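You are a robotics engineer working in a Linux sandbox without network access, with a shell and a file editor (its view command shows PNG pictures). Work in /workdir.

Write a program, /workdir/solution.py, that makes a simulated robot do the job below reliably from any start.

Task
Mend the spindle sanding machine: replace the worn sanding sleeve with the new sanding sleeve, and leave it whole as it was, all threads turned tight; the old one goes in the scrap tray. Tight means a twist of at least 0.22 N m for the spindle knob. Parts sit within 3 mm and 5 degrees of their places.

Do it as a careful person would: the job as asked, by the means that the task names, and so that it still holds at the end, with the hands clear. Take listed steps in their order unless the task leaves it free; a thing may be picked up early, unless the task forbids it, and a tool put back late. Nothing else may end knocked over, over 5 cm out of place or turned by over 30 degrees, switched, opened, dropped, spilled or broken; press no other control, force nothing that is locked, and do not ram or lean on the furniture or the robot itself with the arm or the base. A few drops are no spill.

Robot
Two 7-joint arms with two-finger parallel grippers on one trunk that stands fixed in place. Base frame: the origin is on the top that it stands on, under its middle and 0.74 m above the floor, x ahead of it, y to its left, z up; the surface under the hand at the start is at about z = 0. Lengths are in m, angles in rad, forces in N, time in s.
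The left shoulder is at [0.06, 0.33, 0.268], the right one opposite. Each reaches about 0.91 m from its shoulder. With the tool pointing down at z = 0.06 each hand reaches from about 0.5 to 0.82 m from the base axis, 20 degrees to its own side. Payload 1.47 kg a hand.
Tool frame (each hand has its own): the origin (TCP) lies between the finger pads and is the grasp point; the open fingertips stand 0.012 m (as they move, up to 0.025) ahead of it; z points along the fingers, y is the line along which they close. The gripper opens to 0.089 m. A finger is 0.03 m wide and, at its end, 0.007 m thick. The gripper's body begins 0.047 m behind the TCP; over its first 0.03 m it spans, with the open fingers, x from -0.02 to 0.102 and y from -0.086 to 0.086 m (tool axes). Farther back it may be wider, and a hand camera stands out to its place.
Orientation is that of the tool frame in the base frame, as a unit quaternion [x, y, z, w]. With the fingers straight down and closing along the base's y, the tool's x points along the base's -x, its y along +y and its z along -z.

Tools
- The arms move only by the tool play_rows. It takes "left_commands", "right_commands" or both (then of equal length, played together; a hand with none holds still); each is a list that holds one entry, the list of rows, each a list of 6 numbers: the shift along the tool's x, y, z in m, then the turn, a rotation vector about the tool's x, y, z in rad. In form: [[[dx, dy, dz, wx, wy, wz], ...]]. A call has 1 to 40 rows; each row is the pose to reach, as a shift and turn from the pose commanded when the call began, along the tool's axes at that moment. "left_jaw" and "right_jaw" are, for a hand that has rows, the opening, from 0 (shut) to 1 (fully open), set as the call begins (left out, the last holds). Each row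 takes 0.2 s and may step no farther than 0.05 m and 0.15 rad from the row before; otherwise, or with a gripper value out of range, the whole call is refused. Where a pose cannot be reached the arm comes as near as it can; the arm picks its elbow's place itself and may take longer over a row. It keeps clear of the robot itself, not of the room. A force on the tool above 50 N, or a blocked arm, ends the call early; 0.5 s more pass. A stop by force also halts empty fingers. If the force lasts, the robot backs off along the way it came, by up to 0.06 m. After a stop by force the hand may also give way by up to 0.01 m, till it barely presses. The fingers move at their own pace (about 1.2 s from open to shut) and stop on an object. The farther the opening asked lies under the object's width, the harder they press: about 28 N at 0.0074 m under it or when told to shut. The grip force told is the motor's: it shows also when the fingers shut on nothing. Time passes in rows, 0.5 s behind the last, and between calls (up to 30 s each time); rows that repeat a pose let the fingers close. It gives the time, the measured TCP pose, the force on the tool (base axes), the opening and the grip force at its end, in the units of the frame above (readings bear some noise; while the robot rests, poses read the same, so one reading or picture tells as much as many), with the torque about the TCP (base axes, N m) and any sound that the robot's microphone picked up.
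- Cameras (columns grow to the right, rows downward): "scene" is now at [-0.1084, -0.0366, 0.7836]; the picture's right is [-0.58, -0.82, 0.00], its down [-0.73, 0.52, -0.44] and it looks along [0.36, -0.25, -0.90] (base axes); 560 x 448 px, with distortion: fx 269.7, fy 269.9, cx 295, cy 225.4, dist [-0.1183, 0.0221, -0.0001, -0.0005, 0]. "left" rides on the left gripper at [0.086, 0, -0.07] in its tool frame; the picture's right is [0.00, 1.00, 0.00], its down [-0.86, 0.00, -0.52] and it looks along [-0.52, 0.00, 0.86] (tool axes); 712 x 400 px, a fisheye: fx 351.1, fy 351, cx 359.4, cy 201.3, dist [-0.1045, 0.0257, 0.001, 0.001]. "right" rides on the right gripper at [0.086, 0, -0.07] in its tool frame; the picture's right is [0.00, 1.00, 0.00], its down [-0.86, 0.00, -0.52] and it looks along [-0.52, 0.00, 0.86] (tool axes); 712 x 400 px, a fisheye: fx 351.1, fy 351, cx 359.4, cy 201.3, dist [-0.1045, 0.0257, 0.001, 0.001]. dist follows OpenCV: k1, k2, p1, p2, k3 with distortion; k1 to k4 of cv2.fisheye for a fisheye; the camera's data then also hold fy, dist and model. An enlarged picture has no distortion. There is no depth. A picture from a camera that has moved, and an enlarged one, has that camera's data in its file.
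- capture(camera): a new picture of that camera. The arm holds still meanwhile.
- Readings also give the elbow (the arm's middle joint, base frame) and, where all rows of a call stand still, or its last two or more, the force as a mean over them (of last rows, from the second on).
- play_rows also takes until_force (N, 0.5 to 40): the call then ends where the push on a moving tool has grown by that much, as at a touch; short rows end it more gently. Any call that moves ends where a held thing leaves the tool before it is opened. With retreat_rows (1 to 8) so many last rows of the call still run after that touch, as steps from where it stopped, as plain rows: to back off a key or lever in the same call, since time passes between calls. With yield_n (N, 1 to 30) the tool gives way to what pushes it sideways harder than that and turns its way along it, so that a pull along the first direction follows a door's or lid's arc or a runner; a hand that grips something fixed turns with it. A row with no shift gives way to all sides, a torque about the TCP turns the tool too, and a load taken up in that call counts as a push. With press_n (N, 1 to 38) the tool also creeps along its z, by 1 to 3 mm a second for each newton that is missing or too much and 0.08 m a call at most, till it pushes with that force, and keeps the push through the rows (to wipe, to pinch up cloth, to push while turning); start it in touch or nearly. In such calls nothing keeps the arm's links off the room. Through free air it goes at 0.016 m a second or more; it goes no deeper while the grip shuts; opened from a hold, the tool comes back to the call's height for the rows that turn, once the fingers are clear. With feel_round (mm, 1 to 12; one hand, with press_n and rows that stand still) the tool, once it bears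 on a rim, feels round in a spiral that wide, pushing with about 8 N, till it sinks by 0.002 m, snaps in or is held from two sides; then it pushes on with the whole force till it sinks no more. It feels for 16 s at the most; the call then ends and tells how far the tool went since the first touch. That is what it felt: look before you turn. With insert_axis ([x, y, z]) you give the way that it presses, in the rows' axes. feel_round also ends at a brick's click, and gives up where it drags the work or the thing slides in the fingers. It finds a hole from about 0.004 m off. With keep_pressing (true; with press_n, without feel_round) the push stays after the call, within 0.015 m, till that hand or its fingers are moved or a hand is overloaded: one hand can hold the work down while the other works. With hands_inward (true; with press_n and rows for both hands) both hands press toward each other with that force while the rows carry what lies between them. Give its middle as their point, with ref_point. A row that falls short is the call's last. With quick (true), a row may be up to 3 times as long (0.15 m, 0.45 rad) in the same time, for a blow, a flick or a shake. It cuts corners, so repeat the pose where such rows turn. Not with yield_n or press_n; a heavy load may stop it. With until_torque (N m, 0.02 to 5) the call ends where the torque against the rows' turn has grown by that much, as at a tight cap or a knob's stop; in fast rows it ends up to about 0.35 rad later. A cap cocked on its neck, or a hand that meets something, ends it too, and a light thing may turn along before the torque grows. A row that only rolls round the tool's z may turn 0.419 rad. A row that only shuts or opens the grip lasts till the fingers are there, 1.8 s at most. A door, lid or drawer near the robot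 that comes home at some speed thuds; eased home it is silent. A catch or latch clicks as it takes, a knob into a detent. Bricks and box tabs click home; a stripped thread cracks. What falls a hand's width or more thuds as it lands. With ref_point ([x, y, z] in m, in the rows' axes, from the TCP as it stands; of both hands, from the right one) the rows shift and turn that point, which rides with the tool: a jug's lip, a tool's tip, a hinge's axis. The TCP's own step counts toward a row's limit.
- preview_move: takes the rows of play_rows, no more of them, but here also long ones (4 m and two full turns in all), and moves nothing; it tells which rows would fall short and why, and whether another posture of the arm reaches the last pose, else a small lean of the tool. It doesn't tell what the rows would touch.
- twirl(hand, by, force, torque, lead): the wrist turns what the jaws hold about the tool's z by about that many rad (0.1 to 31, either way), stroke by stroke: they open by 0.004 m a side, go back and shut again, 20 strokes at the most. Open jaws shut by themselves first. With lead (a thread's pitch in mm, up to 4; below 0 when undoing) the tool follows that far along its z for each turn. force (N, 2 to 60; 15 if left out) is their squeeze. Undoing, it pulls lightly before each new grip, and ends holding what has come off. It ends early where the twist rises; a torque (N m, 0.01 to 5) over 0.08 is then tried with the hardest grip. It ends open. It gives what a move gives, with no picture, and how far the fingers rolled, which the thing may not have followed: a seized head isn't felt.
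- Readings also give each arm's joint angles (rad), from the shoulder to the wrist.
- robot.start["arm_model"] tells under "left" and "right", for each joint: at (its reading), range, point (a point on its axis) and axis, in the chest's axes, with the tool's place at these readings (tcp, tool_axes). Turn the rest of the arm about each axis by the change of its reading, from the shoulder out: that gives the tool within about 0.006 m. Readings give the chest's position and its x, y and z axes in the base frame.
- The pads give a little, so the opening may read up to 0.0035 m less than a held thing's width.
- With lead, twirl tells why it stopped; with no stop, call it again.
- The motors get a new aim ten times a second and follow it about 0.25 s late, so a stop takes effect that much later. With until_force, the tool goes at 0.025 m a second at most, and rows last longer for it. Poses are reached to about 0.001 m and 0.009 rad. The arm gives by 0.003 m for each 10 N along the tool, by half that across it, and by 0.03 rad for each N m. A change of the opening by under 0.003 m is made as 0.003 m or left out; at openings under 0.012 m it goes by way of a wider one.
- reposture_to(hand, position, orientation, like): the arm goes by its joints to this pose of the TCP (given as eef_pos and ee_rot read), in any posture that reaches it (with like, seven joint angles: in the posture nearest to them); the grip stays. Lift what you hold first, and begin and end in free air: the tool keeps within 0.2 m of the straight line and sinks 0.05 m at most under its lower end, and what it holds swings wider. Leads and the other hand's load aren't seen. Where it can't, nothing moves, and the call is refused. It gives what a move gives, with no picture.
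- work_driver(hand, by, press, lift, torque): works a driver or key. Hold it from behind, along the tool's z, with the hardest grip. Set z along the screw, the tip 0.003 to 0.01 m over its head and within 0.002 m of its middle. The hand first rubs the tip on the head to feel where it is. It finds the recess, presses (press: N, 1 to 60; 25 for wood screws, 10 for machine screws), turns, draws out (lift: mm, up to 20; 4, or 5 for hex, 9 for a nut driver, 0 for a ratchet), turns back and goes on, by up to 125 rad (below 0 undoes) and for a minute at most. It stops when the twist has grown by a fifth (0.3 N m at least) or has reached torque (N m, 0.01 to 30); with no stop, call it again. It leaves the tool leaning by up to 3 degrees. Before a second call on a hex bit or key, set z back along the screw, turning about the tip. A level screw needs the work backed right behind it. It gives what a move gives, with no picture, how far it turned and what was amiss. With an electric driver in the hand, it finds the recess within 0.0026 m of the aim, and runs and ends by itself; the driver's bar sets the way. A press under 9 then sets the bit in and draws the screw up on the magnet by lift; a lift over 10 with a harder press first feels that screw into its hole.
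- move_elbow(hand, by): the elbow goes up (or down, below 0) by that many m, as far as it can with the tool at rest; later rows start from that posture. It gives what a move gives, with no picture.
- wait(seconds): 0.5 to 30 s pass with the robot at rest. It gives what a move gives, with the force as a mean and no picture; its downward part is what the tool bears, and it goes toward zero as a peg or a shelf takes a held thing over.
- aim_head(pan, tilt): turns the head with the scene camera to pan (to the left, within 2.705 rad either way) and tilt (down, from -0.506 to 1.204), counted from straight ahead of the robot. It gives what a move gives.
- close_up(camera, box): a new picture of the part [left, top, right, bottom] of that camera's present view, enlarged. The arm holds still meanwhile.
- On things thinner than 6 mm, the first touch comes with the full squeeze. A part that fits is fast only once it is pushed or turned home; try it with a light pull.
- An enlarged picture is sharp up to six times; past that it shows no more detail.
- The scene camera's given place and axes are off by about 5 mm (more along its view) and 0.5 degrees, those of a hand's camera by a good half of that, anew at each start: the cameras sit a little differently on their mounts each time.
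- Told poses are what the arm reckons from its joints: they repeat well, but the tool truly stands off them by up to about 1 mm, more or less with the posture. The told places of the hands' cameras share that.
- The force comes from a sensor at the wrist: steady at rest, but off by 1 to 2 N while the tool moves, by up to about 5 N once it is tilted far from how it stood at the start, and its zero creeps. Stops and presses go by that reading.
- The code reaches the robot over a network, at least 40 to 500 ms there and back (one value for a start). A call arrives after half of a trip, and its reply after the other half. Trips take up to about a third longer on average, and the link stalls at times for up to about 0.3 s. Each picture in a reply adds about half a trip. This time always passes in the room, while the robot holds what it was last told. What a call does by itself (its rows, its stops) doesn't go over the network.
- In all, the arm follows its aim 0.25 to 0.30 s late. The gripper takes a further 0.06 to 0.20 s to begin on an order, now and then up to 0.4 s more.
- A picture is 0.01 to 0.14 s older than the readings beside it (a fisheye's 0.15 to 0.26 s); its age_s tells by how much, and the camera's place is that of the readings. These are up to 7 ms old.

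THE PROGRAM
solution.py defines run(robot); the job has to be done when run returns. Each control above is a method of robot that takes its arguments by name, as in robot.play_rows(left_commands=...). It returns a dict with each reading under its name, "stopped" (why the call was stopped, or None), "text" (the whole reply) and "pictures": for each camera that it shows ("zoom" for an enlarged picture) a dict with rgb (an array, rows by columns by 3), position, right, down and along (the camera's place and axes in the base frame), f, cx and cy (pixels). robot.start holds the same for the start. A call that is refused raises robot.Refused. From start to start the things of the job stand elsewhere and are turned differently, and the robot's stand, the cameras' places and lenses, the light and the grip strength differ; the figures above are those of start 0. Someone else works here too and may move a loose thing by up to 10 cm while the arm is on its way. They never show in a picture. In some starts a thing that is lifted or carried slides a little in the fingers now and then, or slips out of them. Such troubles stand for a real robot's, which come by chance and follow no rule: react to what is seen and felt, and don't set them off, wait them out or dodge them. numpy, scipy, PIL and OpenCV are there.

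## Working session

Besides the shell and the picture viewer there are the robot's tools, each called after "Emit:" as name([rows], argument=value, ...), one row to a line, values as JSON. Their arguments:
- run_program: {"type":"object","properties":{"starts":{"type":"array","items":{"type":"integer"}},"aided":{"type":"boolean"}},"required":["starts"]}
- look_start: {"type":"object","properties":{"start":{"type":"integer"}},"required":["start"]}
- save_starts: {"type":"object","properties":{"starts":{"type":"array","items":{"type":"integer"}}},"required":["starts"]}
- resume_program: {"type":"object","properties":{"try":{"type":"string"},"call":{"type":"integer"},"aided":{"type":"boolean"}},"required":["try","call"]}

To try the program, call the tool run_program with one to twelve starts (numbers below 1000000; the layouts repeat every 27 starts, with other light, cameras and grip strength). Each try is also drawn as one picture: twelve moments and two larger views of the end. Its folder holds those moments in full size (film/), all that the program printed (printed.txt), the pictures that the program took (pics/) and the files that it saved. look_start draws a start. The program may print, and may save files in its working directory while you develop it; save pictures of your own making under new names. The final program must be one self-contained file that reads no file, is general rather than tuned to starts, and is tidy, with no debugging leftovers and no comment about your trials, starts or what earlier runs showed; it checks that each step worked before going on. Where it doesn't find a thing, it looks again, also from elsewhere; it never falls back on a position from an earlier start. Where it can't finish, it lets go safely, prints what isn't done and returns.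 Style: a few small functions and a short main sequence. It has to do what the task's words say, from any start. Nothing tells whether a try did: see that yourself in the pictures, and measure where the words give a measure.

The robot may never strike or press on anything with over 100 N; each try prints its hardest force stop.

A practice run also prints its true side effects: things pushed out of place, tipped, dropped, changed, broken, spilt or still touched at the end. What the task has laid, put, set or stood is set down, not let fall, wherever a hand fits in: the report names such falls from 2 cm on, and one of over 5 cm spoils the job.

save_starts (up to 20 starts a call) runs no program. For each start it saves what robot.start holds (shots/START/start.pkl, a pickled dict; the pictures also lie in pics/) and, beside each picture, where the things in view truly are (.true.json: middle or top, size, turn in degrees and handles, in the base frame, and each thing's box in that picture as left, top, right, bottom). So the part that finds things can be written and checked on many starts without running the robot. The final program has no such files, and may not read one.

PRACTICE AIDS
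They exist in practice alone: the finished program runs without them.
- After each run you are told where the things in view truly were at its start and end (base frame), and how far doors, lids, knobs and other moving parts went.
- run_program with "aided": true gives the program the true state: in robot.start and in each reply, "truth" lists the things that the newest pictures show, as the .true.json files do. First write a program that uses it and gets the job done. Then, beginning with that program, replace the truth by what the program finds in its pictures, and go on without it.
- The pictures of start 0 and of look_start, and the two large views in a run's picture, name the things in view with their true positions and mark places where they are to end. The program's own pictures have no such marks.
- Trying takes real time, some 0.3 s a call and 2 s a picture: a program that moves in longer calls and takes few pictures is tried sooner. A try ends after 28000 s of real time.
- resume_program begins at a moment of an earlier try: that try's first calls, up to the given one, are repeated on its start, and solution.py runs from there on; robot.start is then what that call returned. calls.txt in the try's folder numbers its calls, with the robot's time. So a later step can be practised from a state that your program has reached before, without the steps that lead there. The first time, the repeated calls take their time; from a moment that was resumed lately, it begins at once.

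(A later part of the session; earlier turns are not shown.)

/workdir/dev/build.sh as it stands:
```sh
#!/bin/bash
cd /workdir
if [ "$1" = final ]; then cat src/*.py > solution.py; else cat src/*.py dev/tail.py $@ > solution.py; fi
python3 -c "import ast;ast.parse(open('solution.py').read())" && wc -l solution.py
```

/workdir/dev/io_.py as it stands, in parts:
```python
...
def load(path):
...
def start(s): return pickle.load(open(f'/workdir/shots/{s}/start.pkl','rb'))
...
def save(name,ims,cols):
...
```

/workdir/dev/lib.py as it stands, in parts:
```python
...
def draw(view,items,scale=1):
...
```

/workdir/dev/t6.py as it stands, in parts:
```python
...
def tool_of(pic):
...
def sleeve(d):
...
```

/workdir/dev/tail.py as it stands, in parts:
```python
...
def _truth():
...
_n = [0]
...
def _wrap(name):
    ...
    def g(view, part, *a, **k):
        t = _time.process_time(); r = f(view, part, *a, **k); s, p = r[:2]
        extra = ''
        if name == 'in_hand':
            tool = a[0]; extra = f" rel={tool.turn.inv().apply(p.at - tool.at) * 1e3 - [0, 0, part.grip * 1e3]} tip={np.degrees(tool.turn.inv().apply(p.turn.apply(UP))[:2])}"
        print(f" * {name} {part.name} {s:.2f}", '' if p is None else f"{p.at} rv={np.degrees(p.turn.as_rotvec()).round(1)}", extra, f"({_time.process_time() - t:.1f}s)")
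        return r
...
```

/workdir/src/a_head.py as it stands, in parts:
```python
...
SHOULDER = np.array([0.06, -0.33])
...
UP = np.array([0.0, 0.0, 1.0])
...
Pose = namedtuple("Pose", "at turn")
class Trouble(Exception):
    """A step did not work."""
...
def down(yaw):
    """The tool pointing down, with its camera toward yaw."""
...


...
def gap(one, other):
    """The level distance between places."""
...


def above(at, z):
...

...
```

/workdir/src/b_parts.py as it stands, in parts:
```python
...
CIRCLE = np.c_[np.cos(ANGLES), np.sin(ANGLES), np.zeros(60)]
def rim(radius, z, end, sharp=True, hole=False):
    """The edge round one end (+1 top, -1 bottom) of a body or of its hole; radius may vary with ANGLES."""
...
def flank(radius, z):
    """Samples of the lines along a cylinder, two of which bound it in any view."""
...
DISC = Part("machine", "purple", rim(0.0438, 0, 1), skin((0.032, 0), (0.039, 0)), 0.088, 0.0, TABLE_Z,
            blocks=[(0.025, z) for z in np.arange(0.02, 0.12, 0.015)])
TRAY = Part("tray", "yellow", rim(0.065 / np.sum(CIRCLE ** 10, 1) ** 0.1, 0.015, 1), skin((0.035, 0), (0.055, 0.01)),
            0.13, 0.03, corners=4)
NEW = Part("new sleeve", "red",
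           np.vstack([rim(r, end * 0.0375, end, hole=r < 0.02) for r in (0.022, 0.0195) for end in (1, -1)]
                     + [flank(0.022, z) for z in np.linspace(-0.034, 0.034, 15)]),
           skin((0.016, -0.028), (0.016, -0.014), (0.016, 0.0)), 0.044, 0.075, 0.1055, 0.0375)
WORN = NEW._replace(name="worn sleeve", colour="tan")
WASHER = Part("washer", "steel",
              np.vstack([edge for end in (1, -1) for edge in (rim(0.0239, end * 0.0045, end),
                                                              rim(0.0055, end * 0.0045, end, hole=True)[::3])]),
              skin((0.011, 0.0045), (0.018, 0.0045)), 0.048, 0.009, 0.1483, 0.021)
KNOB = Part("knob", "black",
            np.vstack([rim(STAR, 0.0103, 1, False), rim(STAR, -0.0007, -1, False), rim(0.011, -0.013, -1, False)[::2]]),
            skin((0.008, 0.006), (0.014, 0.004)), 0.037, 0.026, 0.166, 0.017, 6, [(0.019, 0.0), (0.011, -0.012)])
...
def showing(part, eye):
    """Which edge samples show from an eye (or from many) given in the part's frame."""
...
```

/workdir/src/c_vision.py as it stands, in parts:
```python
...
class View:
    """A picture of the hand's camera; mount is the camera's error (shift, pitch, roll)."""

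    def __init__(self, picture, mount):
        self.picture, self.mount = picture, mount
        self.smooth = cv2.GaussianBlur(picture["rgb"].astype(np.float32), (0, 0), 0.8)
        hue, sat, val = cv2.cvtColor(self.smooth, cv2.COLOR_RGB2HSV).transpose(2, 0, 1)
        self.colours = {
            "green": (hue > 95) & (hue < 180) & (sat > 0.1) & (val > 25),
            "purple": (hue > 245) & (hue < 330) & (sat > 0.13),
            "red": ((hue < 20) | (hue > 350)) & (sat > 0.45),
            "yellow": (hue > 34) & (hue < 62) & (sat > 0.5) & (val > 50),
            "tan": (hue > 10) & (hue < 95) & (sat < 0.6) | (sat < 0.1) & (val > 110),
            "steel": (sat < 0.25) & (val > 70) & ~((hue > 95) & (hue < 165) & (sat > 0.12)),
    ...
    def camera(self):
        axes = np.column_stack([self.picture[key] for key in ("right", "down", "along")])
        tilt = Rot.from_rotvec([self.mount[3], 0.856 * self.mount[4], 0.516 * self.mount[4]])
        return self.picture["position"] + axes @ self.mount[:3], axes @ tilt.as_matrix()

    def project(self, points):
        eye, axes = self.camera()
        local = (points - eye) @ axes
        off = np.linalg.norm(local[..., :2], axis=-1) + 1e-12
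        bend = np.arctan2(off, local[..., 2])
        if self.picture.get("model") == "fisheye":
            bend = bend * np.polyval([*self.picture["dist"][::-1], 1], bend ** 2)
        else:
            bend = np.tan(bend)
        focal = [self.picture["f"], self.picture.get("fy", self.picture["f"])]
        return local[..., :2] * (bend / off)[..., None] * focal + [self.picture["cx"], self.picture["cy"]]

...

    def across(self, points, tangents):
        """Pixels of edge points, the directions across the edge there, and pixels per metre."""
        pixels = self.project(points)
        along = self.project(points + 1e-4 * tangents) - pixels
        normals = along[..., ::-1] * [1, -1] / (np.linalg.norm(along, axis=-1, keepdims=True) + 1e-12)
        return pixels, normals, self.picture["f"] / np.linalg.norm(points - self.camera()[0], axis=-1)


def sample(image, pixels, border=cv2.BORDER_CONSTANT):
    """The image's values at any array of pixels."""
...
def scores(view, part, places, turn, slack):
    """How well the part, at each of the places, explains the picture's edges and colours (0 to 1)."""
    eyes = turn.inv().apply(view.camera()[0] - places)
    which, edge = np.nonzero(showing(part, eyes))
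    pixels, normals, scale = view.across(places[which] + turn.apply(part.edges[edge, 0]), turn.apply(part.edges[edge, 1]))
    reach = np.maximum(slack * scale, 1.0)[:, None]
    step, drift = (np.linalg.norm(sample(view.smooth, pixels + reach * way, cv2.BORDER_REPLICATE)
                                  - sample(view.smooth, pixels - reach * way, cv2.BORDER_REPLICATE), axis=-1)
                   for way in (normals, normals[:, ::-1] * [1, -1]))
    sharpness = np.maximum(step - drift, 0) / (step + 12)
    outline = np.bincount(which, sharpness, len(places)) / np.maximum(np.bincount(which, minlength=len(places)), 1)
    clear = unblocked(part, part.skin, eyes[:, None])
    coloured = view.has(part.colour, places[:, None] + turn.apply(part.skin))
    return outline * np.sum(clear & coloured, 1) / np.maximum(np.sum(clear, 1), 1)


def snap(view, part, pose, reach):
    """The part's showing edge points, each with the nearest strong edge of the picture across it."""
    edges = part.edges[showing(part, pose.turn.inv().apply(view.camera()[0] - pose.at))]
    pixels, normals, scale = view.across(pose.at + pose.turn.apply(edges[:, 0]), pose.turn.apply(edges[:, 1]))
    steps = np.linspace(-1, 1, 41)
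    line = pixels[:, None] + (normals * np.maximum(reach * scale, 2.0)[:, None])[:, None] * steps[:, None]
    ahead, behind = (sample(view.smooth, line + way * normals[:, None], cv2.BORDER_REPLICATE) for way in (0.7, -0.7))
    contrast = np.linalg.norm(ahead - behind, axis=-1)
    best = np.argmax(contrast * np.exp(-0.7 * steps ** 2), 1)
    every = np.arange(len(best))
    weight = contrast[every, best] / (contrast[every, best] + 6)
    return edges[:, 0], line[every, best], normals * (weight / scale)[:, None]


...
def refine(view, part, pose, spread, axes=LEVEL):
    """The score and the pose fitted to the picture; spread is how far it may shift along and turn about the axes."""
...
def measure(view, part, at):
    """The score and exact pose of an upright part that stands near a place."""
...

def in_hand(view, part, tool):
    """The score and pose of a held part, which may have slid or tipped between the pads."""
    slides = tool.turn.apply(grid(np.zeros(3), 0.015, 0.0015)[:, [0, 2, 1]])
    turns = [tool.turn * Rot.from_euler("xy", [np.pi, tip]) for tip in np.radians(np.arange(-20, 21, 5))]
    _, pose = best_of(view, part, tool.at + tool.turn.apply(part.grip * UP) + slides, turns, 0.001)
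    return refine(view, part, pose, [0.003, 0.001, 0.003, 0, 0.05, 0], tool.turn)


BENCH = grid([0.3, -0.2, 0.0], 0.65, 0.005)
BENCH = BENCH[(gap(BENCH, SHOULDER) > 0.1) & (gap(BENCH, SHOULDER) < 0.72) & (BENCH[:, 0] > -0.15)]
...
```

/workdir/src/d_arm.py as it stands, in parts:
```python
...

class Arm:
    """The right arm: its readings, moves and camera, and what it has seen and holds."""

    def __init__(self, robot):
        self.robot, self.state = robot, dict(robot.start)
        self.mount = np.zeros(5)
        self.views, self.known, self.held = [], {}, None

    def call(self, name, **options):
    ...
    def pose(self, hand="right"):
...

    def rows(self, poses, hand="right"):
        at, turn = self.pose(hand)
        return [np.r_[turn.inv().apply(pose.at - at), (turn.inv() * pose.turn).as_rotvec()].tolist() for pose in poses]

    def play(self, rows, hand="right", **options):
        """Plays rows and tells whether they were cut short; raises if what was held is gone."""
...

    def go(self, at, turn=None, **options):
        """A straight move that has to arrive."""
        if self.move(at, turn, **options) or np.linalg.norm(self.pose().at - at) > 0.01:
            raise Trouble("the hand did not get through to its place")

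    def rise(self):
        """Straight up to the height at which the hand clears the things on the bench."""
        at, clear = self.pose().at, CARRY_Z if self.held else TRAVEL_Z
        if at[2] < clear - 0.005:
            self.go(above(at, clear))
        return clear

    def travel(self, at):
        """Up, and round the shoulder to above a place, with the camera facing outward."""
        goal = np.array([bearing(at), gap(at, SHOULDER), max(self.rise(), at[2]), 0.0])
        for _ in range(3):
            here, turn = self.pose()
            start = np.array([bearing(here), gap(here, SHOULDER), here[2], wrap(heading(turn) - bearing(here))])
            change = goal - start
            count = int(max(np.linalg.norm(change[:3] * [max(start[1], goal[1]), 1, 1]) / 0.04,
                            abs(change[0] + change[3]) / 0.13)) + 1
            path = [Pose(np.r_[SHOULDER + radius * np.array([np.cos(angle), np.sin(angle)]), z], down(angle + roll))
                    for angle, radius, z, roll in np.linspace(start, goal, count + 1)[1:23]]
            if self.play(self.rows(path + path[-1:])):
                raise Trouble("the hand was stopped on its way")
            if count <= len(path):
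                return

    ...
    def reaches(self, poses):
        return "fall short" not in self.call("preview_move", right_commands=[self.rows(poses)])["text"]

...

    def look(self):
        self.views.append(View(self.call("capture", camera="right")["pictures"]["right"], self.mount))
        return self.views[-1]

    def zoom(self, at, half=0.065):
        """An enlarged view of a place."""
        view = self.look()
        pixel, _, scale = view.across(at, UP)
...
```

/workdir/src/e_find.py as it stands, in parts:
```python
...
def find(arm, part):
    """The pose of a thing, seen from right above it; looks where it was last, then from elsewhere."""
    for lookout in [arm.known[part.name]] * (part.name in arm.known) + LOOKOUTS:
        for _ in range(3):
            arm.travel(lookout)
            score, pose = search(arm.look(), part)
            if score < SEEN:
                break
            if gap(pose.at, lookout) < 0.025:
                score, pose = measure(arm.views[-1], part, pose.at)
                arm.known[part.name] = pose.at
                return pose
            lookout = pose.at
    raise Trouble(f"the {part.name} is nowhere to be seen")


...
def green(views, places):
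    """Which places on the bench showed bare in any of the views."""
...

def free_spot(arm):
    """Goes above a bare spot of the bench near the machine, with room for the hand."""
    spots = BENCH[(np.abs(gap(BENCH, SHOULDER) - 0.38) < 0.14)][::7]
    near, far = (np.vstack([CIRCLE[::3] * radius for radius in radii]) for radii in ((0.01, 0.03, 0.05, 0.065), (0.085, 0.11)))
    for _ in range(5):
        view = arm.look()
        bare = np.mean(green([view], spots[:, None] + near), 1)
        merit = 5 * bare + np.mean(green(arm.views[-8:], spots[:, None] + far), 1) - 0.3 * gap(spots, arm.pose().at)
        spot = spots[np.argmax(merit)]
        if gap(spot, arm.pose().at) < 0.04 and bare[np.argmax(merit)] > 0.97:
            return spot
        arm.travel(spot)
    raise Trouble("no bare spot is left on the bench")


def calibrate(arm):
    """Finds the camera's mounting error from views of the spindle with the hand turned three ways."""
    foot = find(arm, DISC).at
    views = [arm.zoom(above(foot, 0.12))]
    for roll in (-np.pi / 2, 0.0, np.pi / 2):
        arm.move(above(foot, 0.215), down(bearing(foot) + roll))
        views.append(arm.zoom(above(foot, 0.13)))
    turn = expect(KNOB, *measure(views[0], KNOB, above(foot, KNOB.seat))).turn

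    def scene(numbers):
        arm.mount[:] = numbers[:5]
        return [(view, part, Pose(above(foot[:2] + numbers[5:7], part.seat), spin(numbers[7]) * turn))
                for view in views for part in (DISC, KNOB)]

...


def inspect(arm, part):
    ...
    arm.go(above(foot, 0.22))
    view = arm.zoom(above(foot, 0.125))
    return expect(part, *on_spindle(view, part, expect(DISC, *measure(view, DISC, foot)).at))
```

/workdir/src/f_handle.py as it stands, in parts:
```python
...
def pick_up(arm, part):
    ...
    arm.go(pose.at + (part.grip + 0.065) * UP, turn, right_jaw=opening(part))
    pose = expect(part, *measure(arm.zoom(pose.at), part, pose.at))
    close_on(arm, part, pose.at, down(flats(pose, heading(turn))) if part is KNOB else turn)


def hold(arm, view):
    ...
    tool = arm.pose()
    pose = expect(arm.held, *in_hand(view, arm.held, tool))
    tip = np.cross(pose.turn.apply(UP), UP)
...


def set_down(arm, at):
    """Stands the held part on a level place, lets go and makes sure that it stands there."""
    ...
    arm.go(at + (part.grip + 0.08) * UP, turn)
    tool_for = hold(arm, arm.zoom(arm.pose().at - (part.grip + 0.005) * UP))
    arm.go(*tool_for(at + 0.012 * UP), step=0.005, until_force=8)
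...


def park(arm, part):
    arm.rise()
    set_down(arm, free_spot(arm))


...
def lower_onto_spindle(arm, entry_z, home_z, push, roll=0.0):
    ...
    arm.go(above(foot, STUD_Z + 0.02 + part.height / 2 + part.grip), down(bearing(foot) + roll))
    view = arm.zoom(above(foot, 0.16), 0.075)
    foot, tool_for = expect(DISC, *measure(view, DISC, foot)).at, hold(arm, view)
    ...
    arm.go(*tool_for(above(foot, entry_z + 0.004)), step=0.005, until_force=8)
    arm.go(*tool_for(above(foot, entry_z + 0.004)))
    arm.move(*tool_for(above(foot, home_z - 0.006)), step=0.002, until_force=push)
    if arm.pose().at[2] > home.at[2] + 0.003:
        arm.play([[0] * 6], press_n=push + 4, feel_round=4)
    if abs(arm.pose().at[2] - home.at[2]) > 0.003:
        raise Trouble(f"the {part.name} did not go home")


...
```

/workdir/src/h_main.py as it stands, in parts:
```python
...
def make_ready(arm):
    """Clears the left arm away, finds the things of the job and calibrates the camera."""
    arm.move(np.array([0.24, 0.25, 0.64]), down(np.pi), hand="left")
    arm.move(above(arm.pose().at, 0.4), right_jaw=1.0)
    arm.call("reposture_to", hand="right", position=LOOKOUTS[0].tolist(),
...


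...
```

View /workdir/dev/v.png

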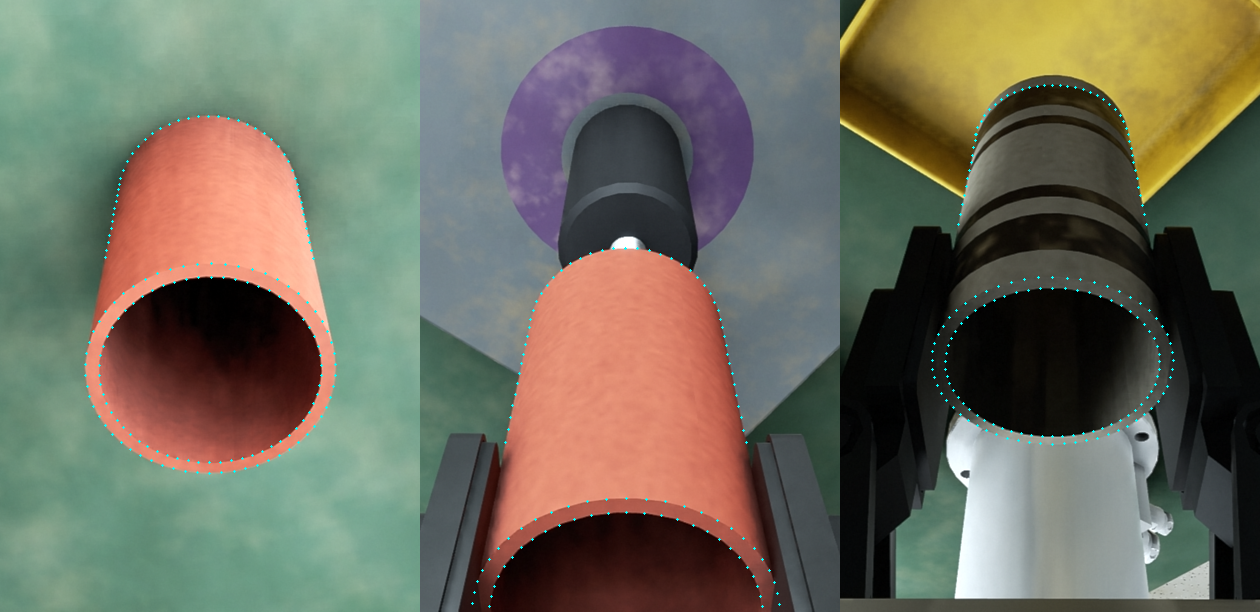

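```bash
cd /workdir; cat > dev/t6b.py <<'E'
exec(open('dev/t6.py').read().split('ims=[]')[0])
ims=[]
for f,z,x0 in (('016_start1/pics/205_right',.0376,0),('016_start1/pics/203_right',.0376,0),('010_start1/pics/188_right',.0375,0),('010_start1/pics/191_right',.0375,0),('016_start1/pics/180_zoom',.0362,0.002)):
    v=View(load(f'runs/{f}.png'),mount); tool=tool_of(v.picture)
    def sc(x): return Pose(tool.at+tool.turn.apply([x[0],x[1],z]),tool.turn*Rot.from_euler('xy',[np.pi,0]))
    x=np.array([x0,0,.0005,-.001,.0005,-.0005,0.0001])
    for reach in (.0015,.001,.0006,.0004):
        P=sleeve(x[2:]); pose=sc(x); m=showing(P,pose.turn.inv().apply(v.camera()[0]-pose.at)); _,px,nn=snap(v,P,pose,reach)
        def f_(x):
            p=sc(x); return np.r_[np.sum((v.project(p.at+p.turn.apply(sleeve(x[2:]).edges[m,0]))-px)*nn,1)/(reach/3),x*30]
        x=least_squares(f_,x,x_scale=.001,loss='cauchy').x
    print(f,x*1e3,scores(v,sleeve(x[2:]),sc(x).at[None],sc(x).turn,.0006))
    if 'right' in f: ims.append(draw(v,[(sleeve(x[2:]),sc(x))],3)[420:1130,840:1320])
save('dev/v.png',ims[:3],3)
E
python3 dev/t6b.py
```

```text
016_start1/pics/205_right [ 0.8771 -0.1975 -0.4414 -1.2081 -0.3985 -0.9564  0.3545] [0.6683]
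016_start1/pics/203_right [ 0.9153 -0.192  -0.4446 -1.1594 -0.3097 -1.0208  0.2938] [0.6556]
010_start1/pics/188_right [-0.1357 -0.0749 -0.6917 -1.2286 -0.0049 -0.7211  0.4717] [0.6047]
010_start1/pics/191_right [ 0.0453 -0.1527 -0.7717 -1.1798 -0.1    -0.761   0.3212] [0.6563]
016_start1/pics/180_zoom [ 2.3827  0.0228 -0.829  -1.1458  0.1389 -0.8117  0.2076] [0.]
```

View /workdir/dev/v.png

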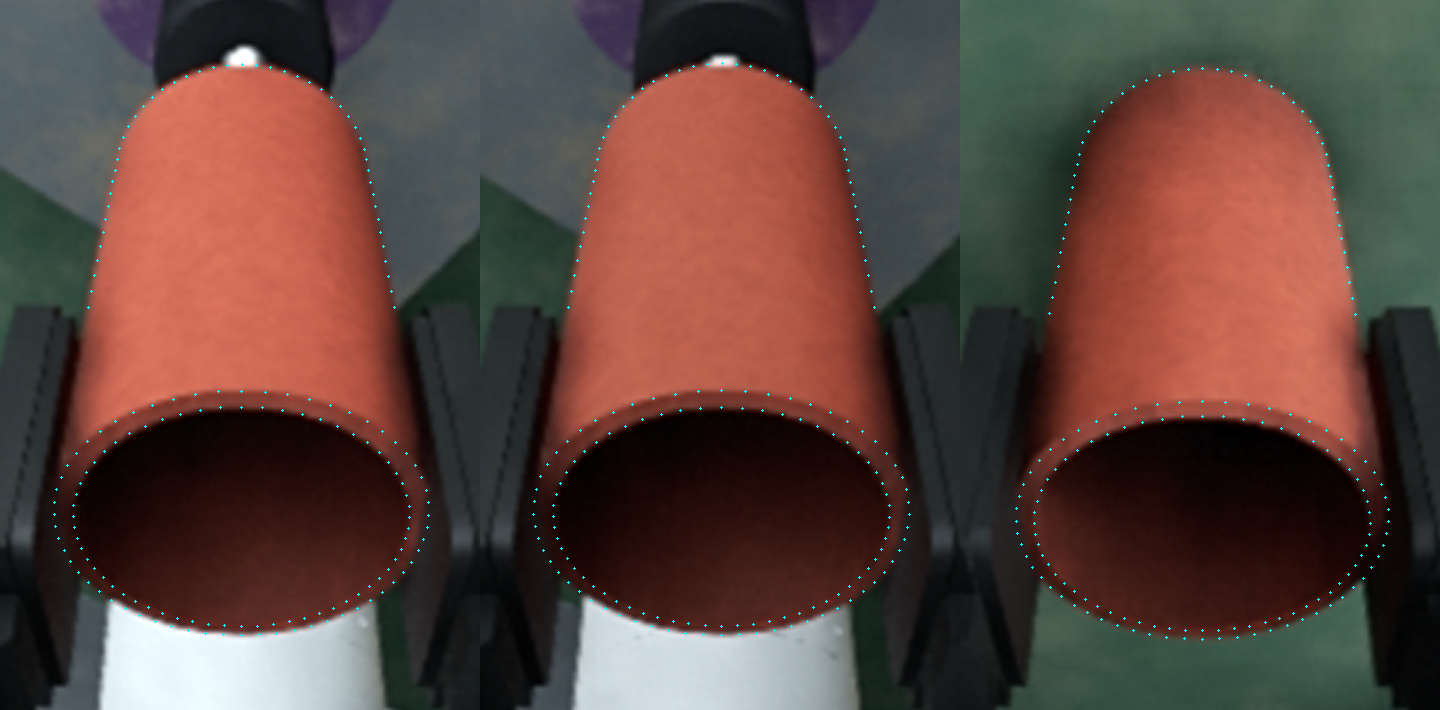

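```bash
cd /workdir; cat > dev/t7.py <<'E'
exec(open('dev/lib.py').read())
mount=np.array([-.2032,-1.7782,-7.0326,3.061,-2.3802])*1e-3
for n,parts in ((9,(DISC,KNOB)),(13,(DISC,KNOB)),(17,(DISC,KNOB)),(21,(DISC,KNOB)),(29,(DISC,KNOB)),(139,(DISC,WASHER)),(167,(DISC,WORN)),(206,(DISC,))):
    o=[]
    for part in parts:
        for f in (f'{n:03d}_zoom',f'{n-1:03d}_right'):
            v=View(load(f'runs/016_start1/pics/{f}.png'),mount); s,p=measure(v,part,np.array([.238,-.195,part.seat])); o.append(f'{s:.2f} {((p.at[:2]-[.238,-.195])*1e3).round(2)}')
    print(n,' | '.join(o))
E
python3 dev/t7.py
```

```text
9 0.71 [ 0.91 -0.27] | 0.56 [1.03 0.45] | 0.84 [ 0.92 -0.42] | 0.76 [1.03 0.12]
13 0.69 [ 1.11 -0.38] | 0.58 [ 1.55 -0.48] | 0.74 [ 1.14 -0.25] | 0.71 [ 1.46 -0.46]
17 0.73 [ 0.88 -0.03] | 0.57 [0.8  0.54] | 0.65 [ 0.82 -0.25] | 0.73 [0.84 0.15]
21 0.71 [0.98 0.01] | 0.58 [0.41 0.02] | 0.67 [ 1.12 -0.13] | 0.73 [ 0.46 -0.06]
29 0.73 [ 0.8  -0.05] | 0.55 [0.82 0.58] | 0.63 [ 0.86 -0.24] | 0.70 [1.05 0.23]
139 0.71 [-0.88 -1.35] | 0.56 [-0.81 -0.7 ] | 0.75 [-0.97 -1.58] | 0.67 [-0.89 -1.12]
167 0.73 [-0.73 -1.31] | 0.57 [-0.73 -0.71] | 0.57 [-1.01 -1.51] | 0.52 [-0.72 -0.74]
206 0.70 [-2.2  -0.77] | 0.57 [-2.11 -0.1 ]
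```

```bash
cd /workdir; python3 - <<'E'
import re
def sub(f,a,b,n=1):
    s=open(f).read(); assert a in s,(f,a); open(f,'w').write(s.replace(a,b) if n==0 else s.replace(a,b,n))
B,C,D,E_,F,G,H=[f'src/{x}.py' for x in('b_parts','c_vision','d_arm','e_find','f_handle','g_knob','h_main')]
sub(B,"hole=r < 0.02) for r in (0.022, 0.0195)","hole=r < 0.02) for r in (0.0218, 0.0194)")
sub(B,"flank(0.022, z)","flank(0.0218, z)")
sub(C,'''        bend = np.arctan2(off, local[..., 2])
        if self.picture.get("model") == "fisheye":
            bend = bend * np.polyval([*self.picture["dist"][::-1], 1], bend ** 2)
        else:
            bend = np.tan(bend)
        focal = [self.picture["f"], self.picture.get("fy", self.picture["f"])]
''','''        bend = np.arctan2(off, local[..., 2])
        bend = bend * np.polyval([*self.picture["dist"][::-1], 1], bend ** 2)
        focal = [self.picture["f"], self.picture["fy"]]
''')
sub(C,'''    """A picture of the hand's camera; mount is the camera's error (shift, pitch, roll)."""

    def __init__(self, picture, mount):
        self.picture, self.mount = picture, mount
''','''    """A picture of the hand's fisheye camera; mount is that camera's error (shift, pitch, roll)."""

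    def __init__(self, picture, tool, mount):
        self.picture, self.tool, self.mount = picture, tool, mount
''')
sub(C,'''self.picture["position"] + axes @ self.mount[:3]''','''self.tool.at + axes @ (LENS + self.mount[:3])''')
sub('src/a_head.py','UP = np','LENS = np.array([0.0, -0.037, -0.1042])\nUP = np')
sub(C,'''    step, drift = (np.linalg.norm(sample(view.smooth, pixels + reach * way, cv2.BORDER_REPLICATE)
                                  - sample(view.smooth, pixels - reach * way, cv2.BORDER_REPLICATE), axis=-1)
                   for way in (normals, normals[:, ::-1] * [1, -1]))
    sharpness = np.maximum(step - drift, 0) / (step + 12)
''','''    step, drift = (view.contrast(pixels, reach * way) for way in (normals, normals[:, ::-1] * [1, -1]))
    sharpness = np.maximum(step - drift, 0) / (step + 3 + 0.06 * view.rgb_at(pixels).mean(-1))
''')
sub(C,"np.maximum(slack * scale, 1.0)","np.maximum(slack * scale, 1.2)")
sub(C,'''    def across(self''','''    def rgb_at(self, pixels):
        return sample(self.smooth, pixels, cv2.BORDER_REPLICATE)

    def contrast(self, pixels, way):
        return np.linalg.norm(self.rgb_at(pixels + way) - self.rgb_at(pixels - way), axis=-1)

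    def across(self''')
sub(C,'''    ahead, behind = (sample(view.smooth, line + way * normals[:, None], cv2.BORDER_REPLICATE) for way in (0.7, -0.7))
    contrast = np.linalg.norm(ahead - behind, axis=-1)
''','''    contrast = view.contrast(line, 0.7 * normals[:, None])
''')
sub(C,'''def in_hand(view, part, tool):
    """The score and pose of a held part, which may have slid or tipped between the pads."""
''','''def in_hand(view, part, width):
    """The score and pose of a held part, which the pads squeeze and hide, and which may have slid or tipped."""
    edges, tool = part.edges.copy(), view.tool
    edges[:, 0, 1] *= min(1.0, (width + 0.0012) / part.width)
    part = part._replace(edges=edges[(np.abs(edges[:, 0, 1]) < 0.36 * part.width) | (edges[:, 0, 2] < -0.02)])
''')
sub(C,"return refine(view, part, pose, [0.003, 0.001, 0.003, 0, 0.05, 0], tool.turn)","return refine(view, part, pose, [0.003, 0.0003, 0.003, 0, 0.03, 0], tool.turn)")
s=open(D).read(); i=s.index('    def look(self)')
s=s[:i]+'''    def look(self):
        picture = self.call("capture", camera="right")["pictures"]["right"]
        self.views.append(View(picture, self.pose(), self.mount))
        return self.views[-1]


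'''
i=s.index('    def rows(self'); j=s.index('    def go(self')
s=s[:i]+'''    def play(self, rows, **options):
        """Plays rows and tells whether they were cut short; raises if what was held is gone."""
        reply = self.call("play_rows", right_commands=[rows], **options)
        at, turn = self.aim
        self.aim = Pose(at + turn.apply(rows[-1][:3]), turn * Rot.from_rotvec(rows[-1][3:]))
        miss = np.linalg.norm(self.pose().at - self.aim.at)
        if reply["stopped"] or "press_n" in options or miss > 0.005:
            self.aim = self.pose()
        elif miss < 0.0015:
            self.aim = between(self.aim, self.pose(), 0.2)
        if self.held and self.width < self.held.width - 0.008:
            part, self.held = self.held, None
            self.known[part.name] = self.aim.at
            raise Trouble(f"the {part.name} slipped out of the fingers")
        return bool(reply["stopped"])

    def move(self, at, turn=None, step=0.04, **options):
        """A straight move; tells whether it was cut short."""
        path = straight(self.aim, Pose(at, self.aim.turn if turn is None else turn), step)
        return self.play(rows_of(self.aim, path), **options)

'''+s[j:]
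s=s.replace('''class Arm:''','''def between(start, goal, share):
    swing = (goal.turn * start.turn.inv()).as_rotvec()
    return Pose(start.at + share * (goal.at - start.at), Rot.from_rotvec(share * swing) * start.turn)


def straight(start, goal, step=0.04):
    """The poses of a straight move, with a rest at its end."""
    count = max(np.linalg.norm(goal.at - start.at) / step, (goal.turn * start.turn.inv()).magnitude() / 0.13)
    return [between(start, goal, share) for share in np.linspace(0, 1, int(min(count, 38)) + 2)[1:]] + [goal]


def rows_of(start, path):
    back = start.turn.inv()
    return [np.r_[back.apply(pose.at - start.at), (back * pose.turn).as_rotvec()].tolist() for pose in path]


class Arm:''')
s=s.replace("        self.mount = np.zeros(5)\n","        self.aim, self.mount = self.pose(), np.zeros(5)\n")
s=s.replace("at, clear = self.pose().at,","at, clear = self.aim.at,").replace("here, turn = self.pose()\n","here, turn = self.aim\n")
s=s.replace("self.rows(path + path[-1:])","rows_of(self.aim, path + path[-1:])").replace("self.rows(poses)","rows_of(self.aim, poses)")
open(D,'w').write(s)
sub(E_,"views = [arm.zoom(above(foot, 0.12))]","views = arm.views[-1:]")
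sub(E_,"arm.zoom(above(foot, 0.13))","arm.look()")
sub(E_,"arm.move(above(foot, 0.215)","arm.move(above(foot, 0.205)")
sub(E_,"arm.zoom(above(foot, 0.125))","arm.look()")
s=open(E_).read(); i=s.index('def free_spot'); j=s.index('def calibrate')
s=s[:i]+'''def free_spot(arm):
    """Goes above a bare spot of the bench near by, with room for the hand."""
    spots = BENCH[np.abs(gap(BENCH, SHOULDER) - 0.38) < 0.14][::7]
    near, far = (np.vstack([CIRCLE[::3] * radius for radius in radii]) for radii in ((0.01, 0.03, 0.05, 0.065), (0.08, 0.1)))
    merit = 2 * np.mean(green(arm.views, spots[:, None] + far), 1) - gap(spots, arm.aim.at)
    for name, at in arm.known.items():
        merit -= (name != arm.held.name) * (gap(spots, at) < 0.1)
    views = arm.views
    for _ in range(5):
        spot = spots[np.argmax(merit + 8 * np.mean(green(views, spots[:, None] + near), 1))]
        arm.travel(spot)
        views = [arm.look()]
        if np.mean(green(views, spot + near)) > 0.95:
            return spot
    raise Trouble("no bare spot is left on the bench")


'''+s[j:]
open(E_,'w').write(s)
sub(F,"arm.zoom(pose.at)","arm.look()")
sub(F,"in_hand(view, arm.held, tool)","in_hand(view, arm.held, arm.width)")
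sub(F,"arm.zoom(arm.pose().at - (part.grip + 0.005) * UP)","arm.look()")
sub(F,"arm.zoom(above(foot, 0.16), 0.075)","arm.look()")
sub(F,'''    arm.go(*tool_for(above(foot, entry_z + 0.004)))
    arm.move(*tool_for(above(foot, home_z - 0.006)), step=0.002, until_force=push)
    if arm.pose().at[2] > home.at[2] + 0.003:
        arm.play([[0] * 6], press_n=push + 4, feel_round=4)
''','''    beyond = tool_for(above(foot, home_z - 0.006))
    arm.move(*beyond, step=0.002, until_force=push)
    if arm.pose().at[2] > home.at[2] + 0.003:
        arm.play([[0] * 6], press_n=8, feel_round=4)
        arm.move(above(arm.aim.at, beyond.at[2]), step=0.002, until_force=push)
''')
sub(F,"    arm.rise()\n    set_down","    set_down")
sub(H,'''    arm.move(np.array([0.24, 0.25, 0.64]), down(np.pi), hand="left")
''','''    left = arm.pose("left")
    arm.call("play_rows", left_commands=[rows_of(left, straight(left, Pose(np.array([0.24, 0.25, 0.64]), down(np.pi))))])
''')
sub(H,"    view = arm.look()\n","    arm.aim = arm.pose()\n    view = arm.look()\n")
T='dev/tail.py'
sub(T,"tool = a[0];","tool = view.tool;")
s=open(T).read()+'''
import json as _json
_looks = []
_look = Arm.look
def _look2(self):
    v = _look(self)
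    _looks.append(dict(n=_n[0], at=v.tool.at.tolist(), q=v.tool.turn.as_quat().tolist(), mount=self.mount.tolist(), width=self.width, held=self.held and self.held.name, truth=self.state.get('truth')))
    _json.dump(_looks, open('looks.json', 'w'))
    return v
Arm.look = _look2
'''
open(T,'w').write(s)
E
cat >> dev/lib.py <<'E'
import json
PARTS={p.name:p for p in (DISC,TRAY,NEW,WORN,WASHER,KNOB)}
def looks(run):
    d=glob.glob(f'/workdir/runs/{run}*')[0]; L=json.load(open(glob.glob(d+'/**/looks.json',recursive=True)[0]))
    F=[f for f in sorted(glob.glob(d+'/pics/*_right.png'),key=lambda f:int(f.split('/')[-1].split('_')[0]))][-len(L):]
    for l,f in zip(L,F): l['file']=f
    return {l['n']:l for l in L}
def view_of(l,mount=None): return View(load(l['file']),Pose(np.array(l['at']),Rot.from_quat(l['q'])),np.array(l['mount']) if mount is None else mount)
E
python3 -c "
import numpy as np
C=np.array([[0,1,0],[-0.8553,0,-0.518],[-0.518,0,0.8553]]); print(C@[0.0856,0,-0.07])"; dev/build.sh
```

```text
[ 0.         -0.03695368 -0.1042118 ]
767 solution.py
```

Emit:
run_program(starts=[1], aided=true)

```text
start 1: the program ran to its end; ended at 347 s after 169 calls; force stops 0; side effects: sleeve new is still touched; picture: runs/018_start1/film.png
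truly, at the start (base frame, m): new sanding sleeve middle [0.198, 0.099, 0.038], turned 176.0 degrees; drum washer middle [0.24, -0.195, 0.149], turned -90.0 degrees; spindle knob middle [0.24, -0.195, 0.166], turned -90.0 degrees; worn sanding sleeve middle [0.24, -0.195, 0.106], turned -90.0 degrees; sleeve tray top [0.225, -0.525, 0.004], turned -88.0 degrees; sander leaflet middle [0.498, -0.185, 0.133], turned -89.0 degrees; spindle sanding machine middle [0.241, -0.195, 0.085], turned -90.0 degrees
truly, at the end (base frame, m): new sanding sleeve middle [0.238, -0.196, 0.147], turned 141.0 degrees; drum washer middle [0.4, -0.471, 0.005], turned -149.0 degrees; spindle knob middle [0.283, 0.031, 0.013], turned 29.0 degrees; worn sanding sleeve middle [0.225, -0.525, 0.042], turned -177.0 degrees; sleeve tray top [0.225, -0.525, 0.004], turned -88.0 degrees; spindle sanding machine middle [0.239, -0.196, 0.085], turned -90.0 degrees; sander leaflet middle [0.498, -0.185, 0.133], turned -89.0 degrees; scrap tray middle [0.225, -0.525, 0.015], turned -88.0 degrees
 p=[0.1975 0.0989 0.0747] yaw=1.260 z=[0. 0.] F=[0.4, -0.3, 0.3] T=0.0 w=0.066 g=0.2  
  #159 play1 {'right_jaw': 0.0} t=321.6 p=[0.1977 0.0993 0.0753] yaw=1.263 z=[ 0.003 -0.   ] F=[0.3, -0.4, 0.5] T=0.01 w=0.0408 g=25.7  
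== fit new sleeve t=321.6
  #160 play6  t=323.8 p=[0.1978 0.0993 0.2599] yaw=1.263 z=[0. 0.] F=[0.4, -0.3, 0.0] T=0.01 w=0.0408 g=25.8  
  #161 play10  t=326.9 p=[ 0.2405 -0.1948  0.2599] yaw=0.647 z=[-0.002 -0.001] F=[0.5, -0.3, -0.1] T=0.01 w=0.0408 g=25.7  
  #162 capture new [0.24, -0.194, 0.223]/0 drum[0.4, -0.471, 0.005]/0 spin[0.283, 0.031, 0.013]/0 worn[0.225, -0.525, 0.042]/0
 * search machine 0.66 [ 0.24  -0.195  0.068] rv=[0. 0. 0.]  (0.1s)
 * measure machine 0.66 [ 0.2388 -0.1956  0.068 ] rv=[0. 0. 0.]  (0.0s)
  #163 play2  t=329.2 p=[ 0.2393 -0.1955  0.2641] yaw=0.647 z=[-0.002 -0.001] F=[0.4, -0.1, -0.4] T=0.01 w=0.0408 g=26.1  
  #164 capture new [0.239, -0.196, 0.227]/0 drum[0.4, -0.471, 0.005]/0 spin[0.283, 0.031, 0.013]/0 worn[0.225, -0.525, 0.042]/0
 * measure machine 0.64 [ 0.2384 -0.1954  0.068 ] rv=[0. 0. 0.]  (0.0s)
 * in_hand new sleeve 0.73 [ 0.2401 -0.1945  0.2289] rv=[-0.1  0.5 37.1]  rel=[ 1.2834 -0.2575 -2.3073] tip=[ 0.4222 -0.    ] (0.2s)
  #165 play10 {'until_force': 8} t=333.1 p=[ 0.238  -0.1963  0.2196] yaw=0.649 z=[-0.002 -0.001] F=[0.4, -0.2, 0.1] T=0.01 w=0.0408 g=25.5  
  #166 play40 {'until_force': 10} t=337.3 p=[ 0.2384 -0.196   0.191 ] yaw=0.647 z=[0.004 0.001] F=[3.1, 2.9, -5.6] T=-0.01 w=0.0404 g=25.1 STOP stopped in row 16 (right hand): the force on the tool changed by as much as was asked; the commanded pose now lies on the row's li 
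  #167 play1 {'press_n': 8, 'feel_round': 4} t=344.6 p=[ 0.2377 -0.1961  0.1849] yaw=0.647 z=[0.009 0.003] F=[-1.3, 1.9, 0.3] T=0.01 w=0.0404 g=25.4 STOP stopped in row 1 (right hand): it sank and bears again, or is held from two sides; the commanded pose is now the measured one ['the right tool went since the first touch: [-0.0011, -0.0003, -0.0057]']
  #168 play27 {'until_force': 10} t=346.4 p=[ 0.2377 -0.196   0.184 ] yaw=0.647 z=[0.009 0.003] F=[-1.2, 2.6, -1.2] T=0.02 w=0.0404 g=25.1 STOP stopped in row 4 (right hand): the force on the tool changed by as much as was asked; the commanded pose now lies on the row's lin 
Stopped: the new sleeve did not go home. Not done: fitting the new sleeve, fitting the washer, tightening the knob.
  #169 capture new [0.238, -0.196, 0.147]/0 drum[0.4, -0.471, 0.005]/0 spin[0.283, 0.031, 0.013]/0 worn[0.225, -0.525, 0.042]/0
```

```bash
cd /workdir; grep -E "in_hand|mount|on_spindle|measure (knob|wash|worn|new)" runs/018_start1/printed.txt | tail -n +6 | cut -c1-170; cat > dev/t8.py <<'E'
exec(open('dev/lib.py').read())
L=looks('018')
def ell(r,a,b): return r+a*CIRCLE[:,0]**2+b*CIRCLE[:,1]**2
def sleeve(d):
    E=[rim(ell(.0218,d[0],d[1]),.0375,1),rim(ell(.0194+d[4],d[0],d[1]),.0375,1,hole=True),rim(ell(.0218,d[2],d[3]),-.0375,-1)]
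    for z in np.linspace(-.034,.005,12):
        s=(z+.0375)/.075; f=flank(1,z); f[:,0,:2]*=ell(.0218,d[2]+s*(d[0]-d[2]),d[3]+s*(d[1]-d[3]))[::2,None]; E.append(f)
    return NEW._replace(edges=np.vstack(E))
for n,l in L.items():
    if l['held']:
        v=view_of(l); T=[t for t in l['truth'] if l['held'][:3] in t['name']][0]; part=PARTS[l['held']]
        s,p=in_hand(v,part,l['width']); inv=v.tool.turn.inv()
        print(n,l['held'],f'{s:.2f}',(inv.apply(p.at-v.tool.at)-part.grip*UP)*1e3,np.degrees(inv.apply(p.turn.apply(UP))[0]).round(1),'true',(inv.apply(T['centre']-v.tool.at)-part.grip*UP)*1e3)
        if l['held']=='new sleeve':
            tool=v.tool
            def sc(x): return Pose(tool.at+tool.turn.apply([x[0],x[1],.0375]),tool.turn*Rot.from_euler('xy',[np.pi,0]))
            x=np.array([0,0,.0005,-.001,.0005,-.0005,0.0001])
            for reach in (.0015,.001,.0006,.0004):
                P=sleeve(x[2:]); pose=sc(x); m=showing(P,pose.turn.inv().apply(v.camera()[0]-pose.at)); _,px,nn=snap(v,P,pose,reach)
                def f_(x):
                    p=sc(x); return np.r_[np.sum((v.project(p.at+p.turn.apply(sleeve(x[2:]).edges[m,0]))-px)*nn,1)/(reach/3),x*30]
                x=least_squares(f_,x,x_scale=.001,loss='cauchy').x
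            print('     shape',x*1e3)
E
python3 dev/t8.py; cat > dev/x2.py <<'E'


def run(robot):
    arm = Arm(robot); arm.call('wait', seconds=0.5); arm.aim = arm.pose()
    for i in range(3):
        arm.move(above(arm.aim.at, max(arm.aim.at[2] - 0.04, 0.137)), step=0.002, until_force=12, yield_n=1.5)
        arm.aim = arm.pose(); print(_truth())
    arm.look()
E
dev/build.sh dev/x2.py
```

```text
   mount [-0.3781 -2.1255 -7.3976 -0.2917  0.1345]
 * on_spindle knob 0.77 [ 0.24   -0.1949  0.1658] rv=[ 0.   0.  -0.6]  (0.0s)
 * in_hand knob 0.59 [0.2873 0.0388 0.0978] rv=[ 0.5 -0.4 58.6]  rel=[ 4.8072 -0.2411 -4.1575] tip=[-0.418 -0.   ] (0.1s)
 * measure knob 0.72 [0.2829 0.0312 0.013 ] rv=[ 0.   0.  -1.5]  (0.1s)
 * on_spindle washer 0.66 [ 0.24   -0.1948  0.1486] rv=[0. 0. 0.]  (0.0s)
 * in_hand washer 0.88 [ 0.3989 -0.4701  0.0852] rv=[  0.2   0.3 -22.5]  rel=[-0.3711 -0.0642  0.2024] tip=[ 0.4399 -0.    ] (0.1s)
 * measure washer 0.81 [ 0.4001 -0.4706  0.0045] rv=[0. 0. 0.]  (0.0s)
 * on_spindle worn sleeve 0.54 [ 0.2398 -0.1947  0.1056] rv=[0. 0. 0.]  (0.0s)
 * in_hand worn sleeve 0.76 [ 0.2235 -0.5232  0.1196] rv=[ -0.4  -0.5 -49.8]  rel=[-1.494  -0.1094  2.0171] tip=[-0.4148 -0.    ] (0.2s)
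 * measure worn sleeve 0.55 [ 0.2248 -0.5247  0.0415] rv=[0. 0. 0.]  (0.0s)
 * measure new sleeve 0.79 [0.1974 0.0987 0.0375] rv=[0. 0. 0.]  (0.0s)
 * measure new sleeve 0.78 [0.1976 0.0991 0.0375] rv=[0. 0. 0.]  (0.0s)
 * in_hand new sleeve 0.73 [ 0.2401 -0.1945  0.2289] rv=[-0.1  0.5 37.1]  rel=[ 1.2834 -0.2575 -2.3073] tip=[ 0.4222 -0.    ] (0.2s)
95 knob 0.50 [ 5.3348 -0.0754 -5.1195] -3.7 true [-0.2181  0.5239 -0.0021]
99 knob 0.59 [ 4.8072 -0.2411 -4.1575] -0.4 true [ 0.3941 -0.2028 -0.3984]
116 washer 0.80 [ 0.0191 -0.0834 -0.1784] 0.0 true [-0.0225 -0.2284 -0.3989]
118 washer 0.80 [ 0.0129 -0.0819 -0.1902] 0.1 true [-0.2237 -0.4133 -0.2993]
122 washer 0.88 [-0.3711 -0.0642  0.2024] 0.4 true [-0.3316 -0.1527 -0.6001]
139 worn sleeve 0.74 [-3.9425 -0.0429  3.2898] 0.9 true [ 0.4058 -0.4364  0.7006]
143 worn sleeve 0.76 [-1.494  -0.1094  2.0171] -0.4 true [-0.5442  0.0703  0.5987]
162 new sleeve 0.74 [ 1.2856 -0.2459 -2.2942] 0.4 true [ 0.1535 -0.9162 -0.5996]
     shape [-1.0779 -0.2487  0.4214 -1.0277  1.143  -0.3516  0.5781]
164 new sleeve 0.73 [ 1.2834 -0.2575 -2.3073] 0.4 true [-0.4705  0.2415 -0.3992]
     shape [-1.0411 -0.2381  0.427  -1.0731  1.0495 -0.3573  0.548 ]
169 new sleeve 0.75 [ 1.1217 -0.4211 -2.1558] 0.6 true [-0.1115  0.0632 -0.499 ]
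     shape [-1.0667 -0.3984  0.5031 -1.1526  0.9018 -0.6404  0.666 ]
775 solution.py
```

Emit:
resume_program(try="018_start1", call=165, aided=true)

```text
start 1: the program ran to its end; ended at 346 s after 5 calls; force stops 0; side effects: sleeve new is still touched; picture: runs/019_start1/film.png
truly, at the start (base frame, m): new sanding sleeve middle [0.198, 0.099, 0.038], turned 176.0 degrees; drum washer middle [0.24, -0.195, 0.149], turned -90.0 degrees; spindle knob middle [0.24, -0.195, 0.166], turned -90.0 degrees; worn sanding sleeve middle [0.24, -0.195, 0.106], turned -90.0 degrees; sleeve tray top [0.225, -0.525, 0.004], turned -88.0 degrees; sander leaflet middle [0.498, -0.185, 0.133], turned -89.0 degrees; spindle sanding machine middle [0.241, -0.195, 0.085], turned -90.0 degrees
truly, at the end (base frame, m): new sanding sleeve middle [0.239, -0.196, 0.136], turned 141.0 degrees; drum washer middle [0.4, -0.471, 0.005], turned -149.0 degrees; spindle knob middle [0.283, 0.031, 0.013], turned 29.0 degrees; worn sanding sleeve middle [0.225, -0.525, 0.042], turned -177.0 degrees; sleeve tray top [0.225, -0.525, 0.004], turned -88.0 degrees; spindle sanding machine middle [0.24, -0.196, 0.085], turned -91.0 degrees; sander leaflet middle [0.498, -0.185, 0.133], turned -89.0 degrees; scrap tray middle [0.225, -0.525, 0.015], turned -88.0 degrees
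  #1 wait0 {'seconds': 0.5} t=334.6 p=[ 0.2381 -0.1963  0.2198] yaw=0.649 z=[-0.002 -0.001] F=[0.5, -0.3, 0.1] T=0.01 w=0.0408 g=26.3  
  #2 play22 {'until_force': 12, 'yield_n': 1.5} t=340.0 p=[ 0.2388 -0.1955  0.1851] yaw=0.645 z=[ 0.004 -0.005] F=[3.0, -1.3, 3.4] T=0.0 w=0.0408 g=24.9  
new [0.239, -0.196, 0.148]/0 drum[0.4, -0.471, 0.005]/0 spin[0.283, 0.031, 0.013]/0 worn[0.225, -0.525, 0.042]/0
  #3 play22 {'until_force': 12, 'yield_n': 1.5} t=342.5 p=[ 0.2383 -0.1956  0.1767] yaw=0.645 z=[ 0.008 -0.004] F=[3.2, 0.2, -4.1] T=0.0 w=0.0404 g=25.1 STOP stopped in row 8 (right hand): the force on the tool changed by as much as was asked; the commanded pose now lies on the row's lin 
new [0.238, -0.196, 0.139]/0 drum[0.4, -0.471, 0.005]/0 spin[0.283, 0.031, 0.013]/0 worn[0.225, -0.525, 0.042]/0
  #4 play21 {'until_force': 12, 'yield_n': 1.5} t=344.8 p=[ 0.2384 -0.1956  0.1736] yaw=0.645 z=[ 0.005 -0.003] F=[1.6, -0.4, -2.3] T=0.0 w=0.0404 g=24.8 STOP stopped in row 7 (right hand): the force on the tool changed by as much as was asked; the commanded pose now lies on the row's lin 
new [0.239, -0.196, 0.136]/0 drum[0.4, -0.471, 0.005]/0 spin[0.283, 0.031, 0.013]/0 worn[0.225, -0.525, 0.042]/0
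  #5 capture new [0.239, -0.196, 0.136]/0 drum[0.4, -0.471, 0.005]/0 spin[0.283, 0.031, 0.013]/0 worn[0.225, -0.525, 0.042]/0
```

```bash
cd /workdir; cat > dev/t9.py <<'E'
exec(open('dev/lib.py').read())
L=looks('018'); ims=[]
for n in (95,99,164):
    l=L[n]; v=view_of(l); part=PARTS[l['held']]; tool=v.tool
    p=Pose(tool.at+tool.turn.apply((part.grip-0.0002)*UP),tool.turn*Rot.from_euler('x',np.pi))
    v.picture['rgb']=(255*(v.picture['rgb']/255)**0.6).astype(np.uint8)
    ims.append(draw(v,[(part,p)],4)[(850 if part is KNOB else 560):1500,1200:1680])
save('dev/v.png',ims,3)
E
python3 dev/t9.py; cat > dev/x2.py <<'E'


def run(robot):
    arm = Arm(robot); arm.call('wait', seconds=0.5); arm.aim = arm.pose()
    arm.move(above(arm.aim.at, 0.205), step=0.002, until_force=12)
    arm.play([[0]*6], right_jaw=0.044 / 0.089)
    for z in (0.19, 0.175, 0.16, 0.147, 0.137):
        arm.move(above(arm.aim.at, z), step=0.002, until_force=12); print(_truth())
    arm.look()
E
dev/build.sh dev/x2.py
```

```text
776 solution.py
```

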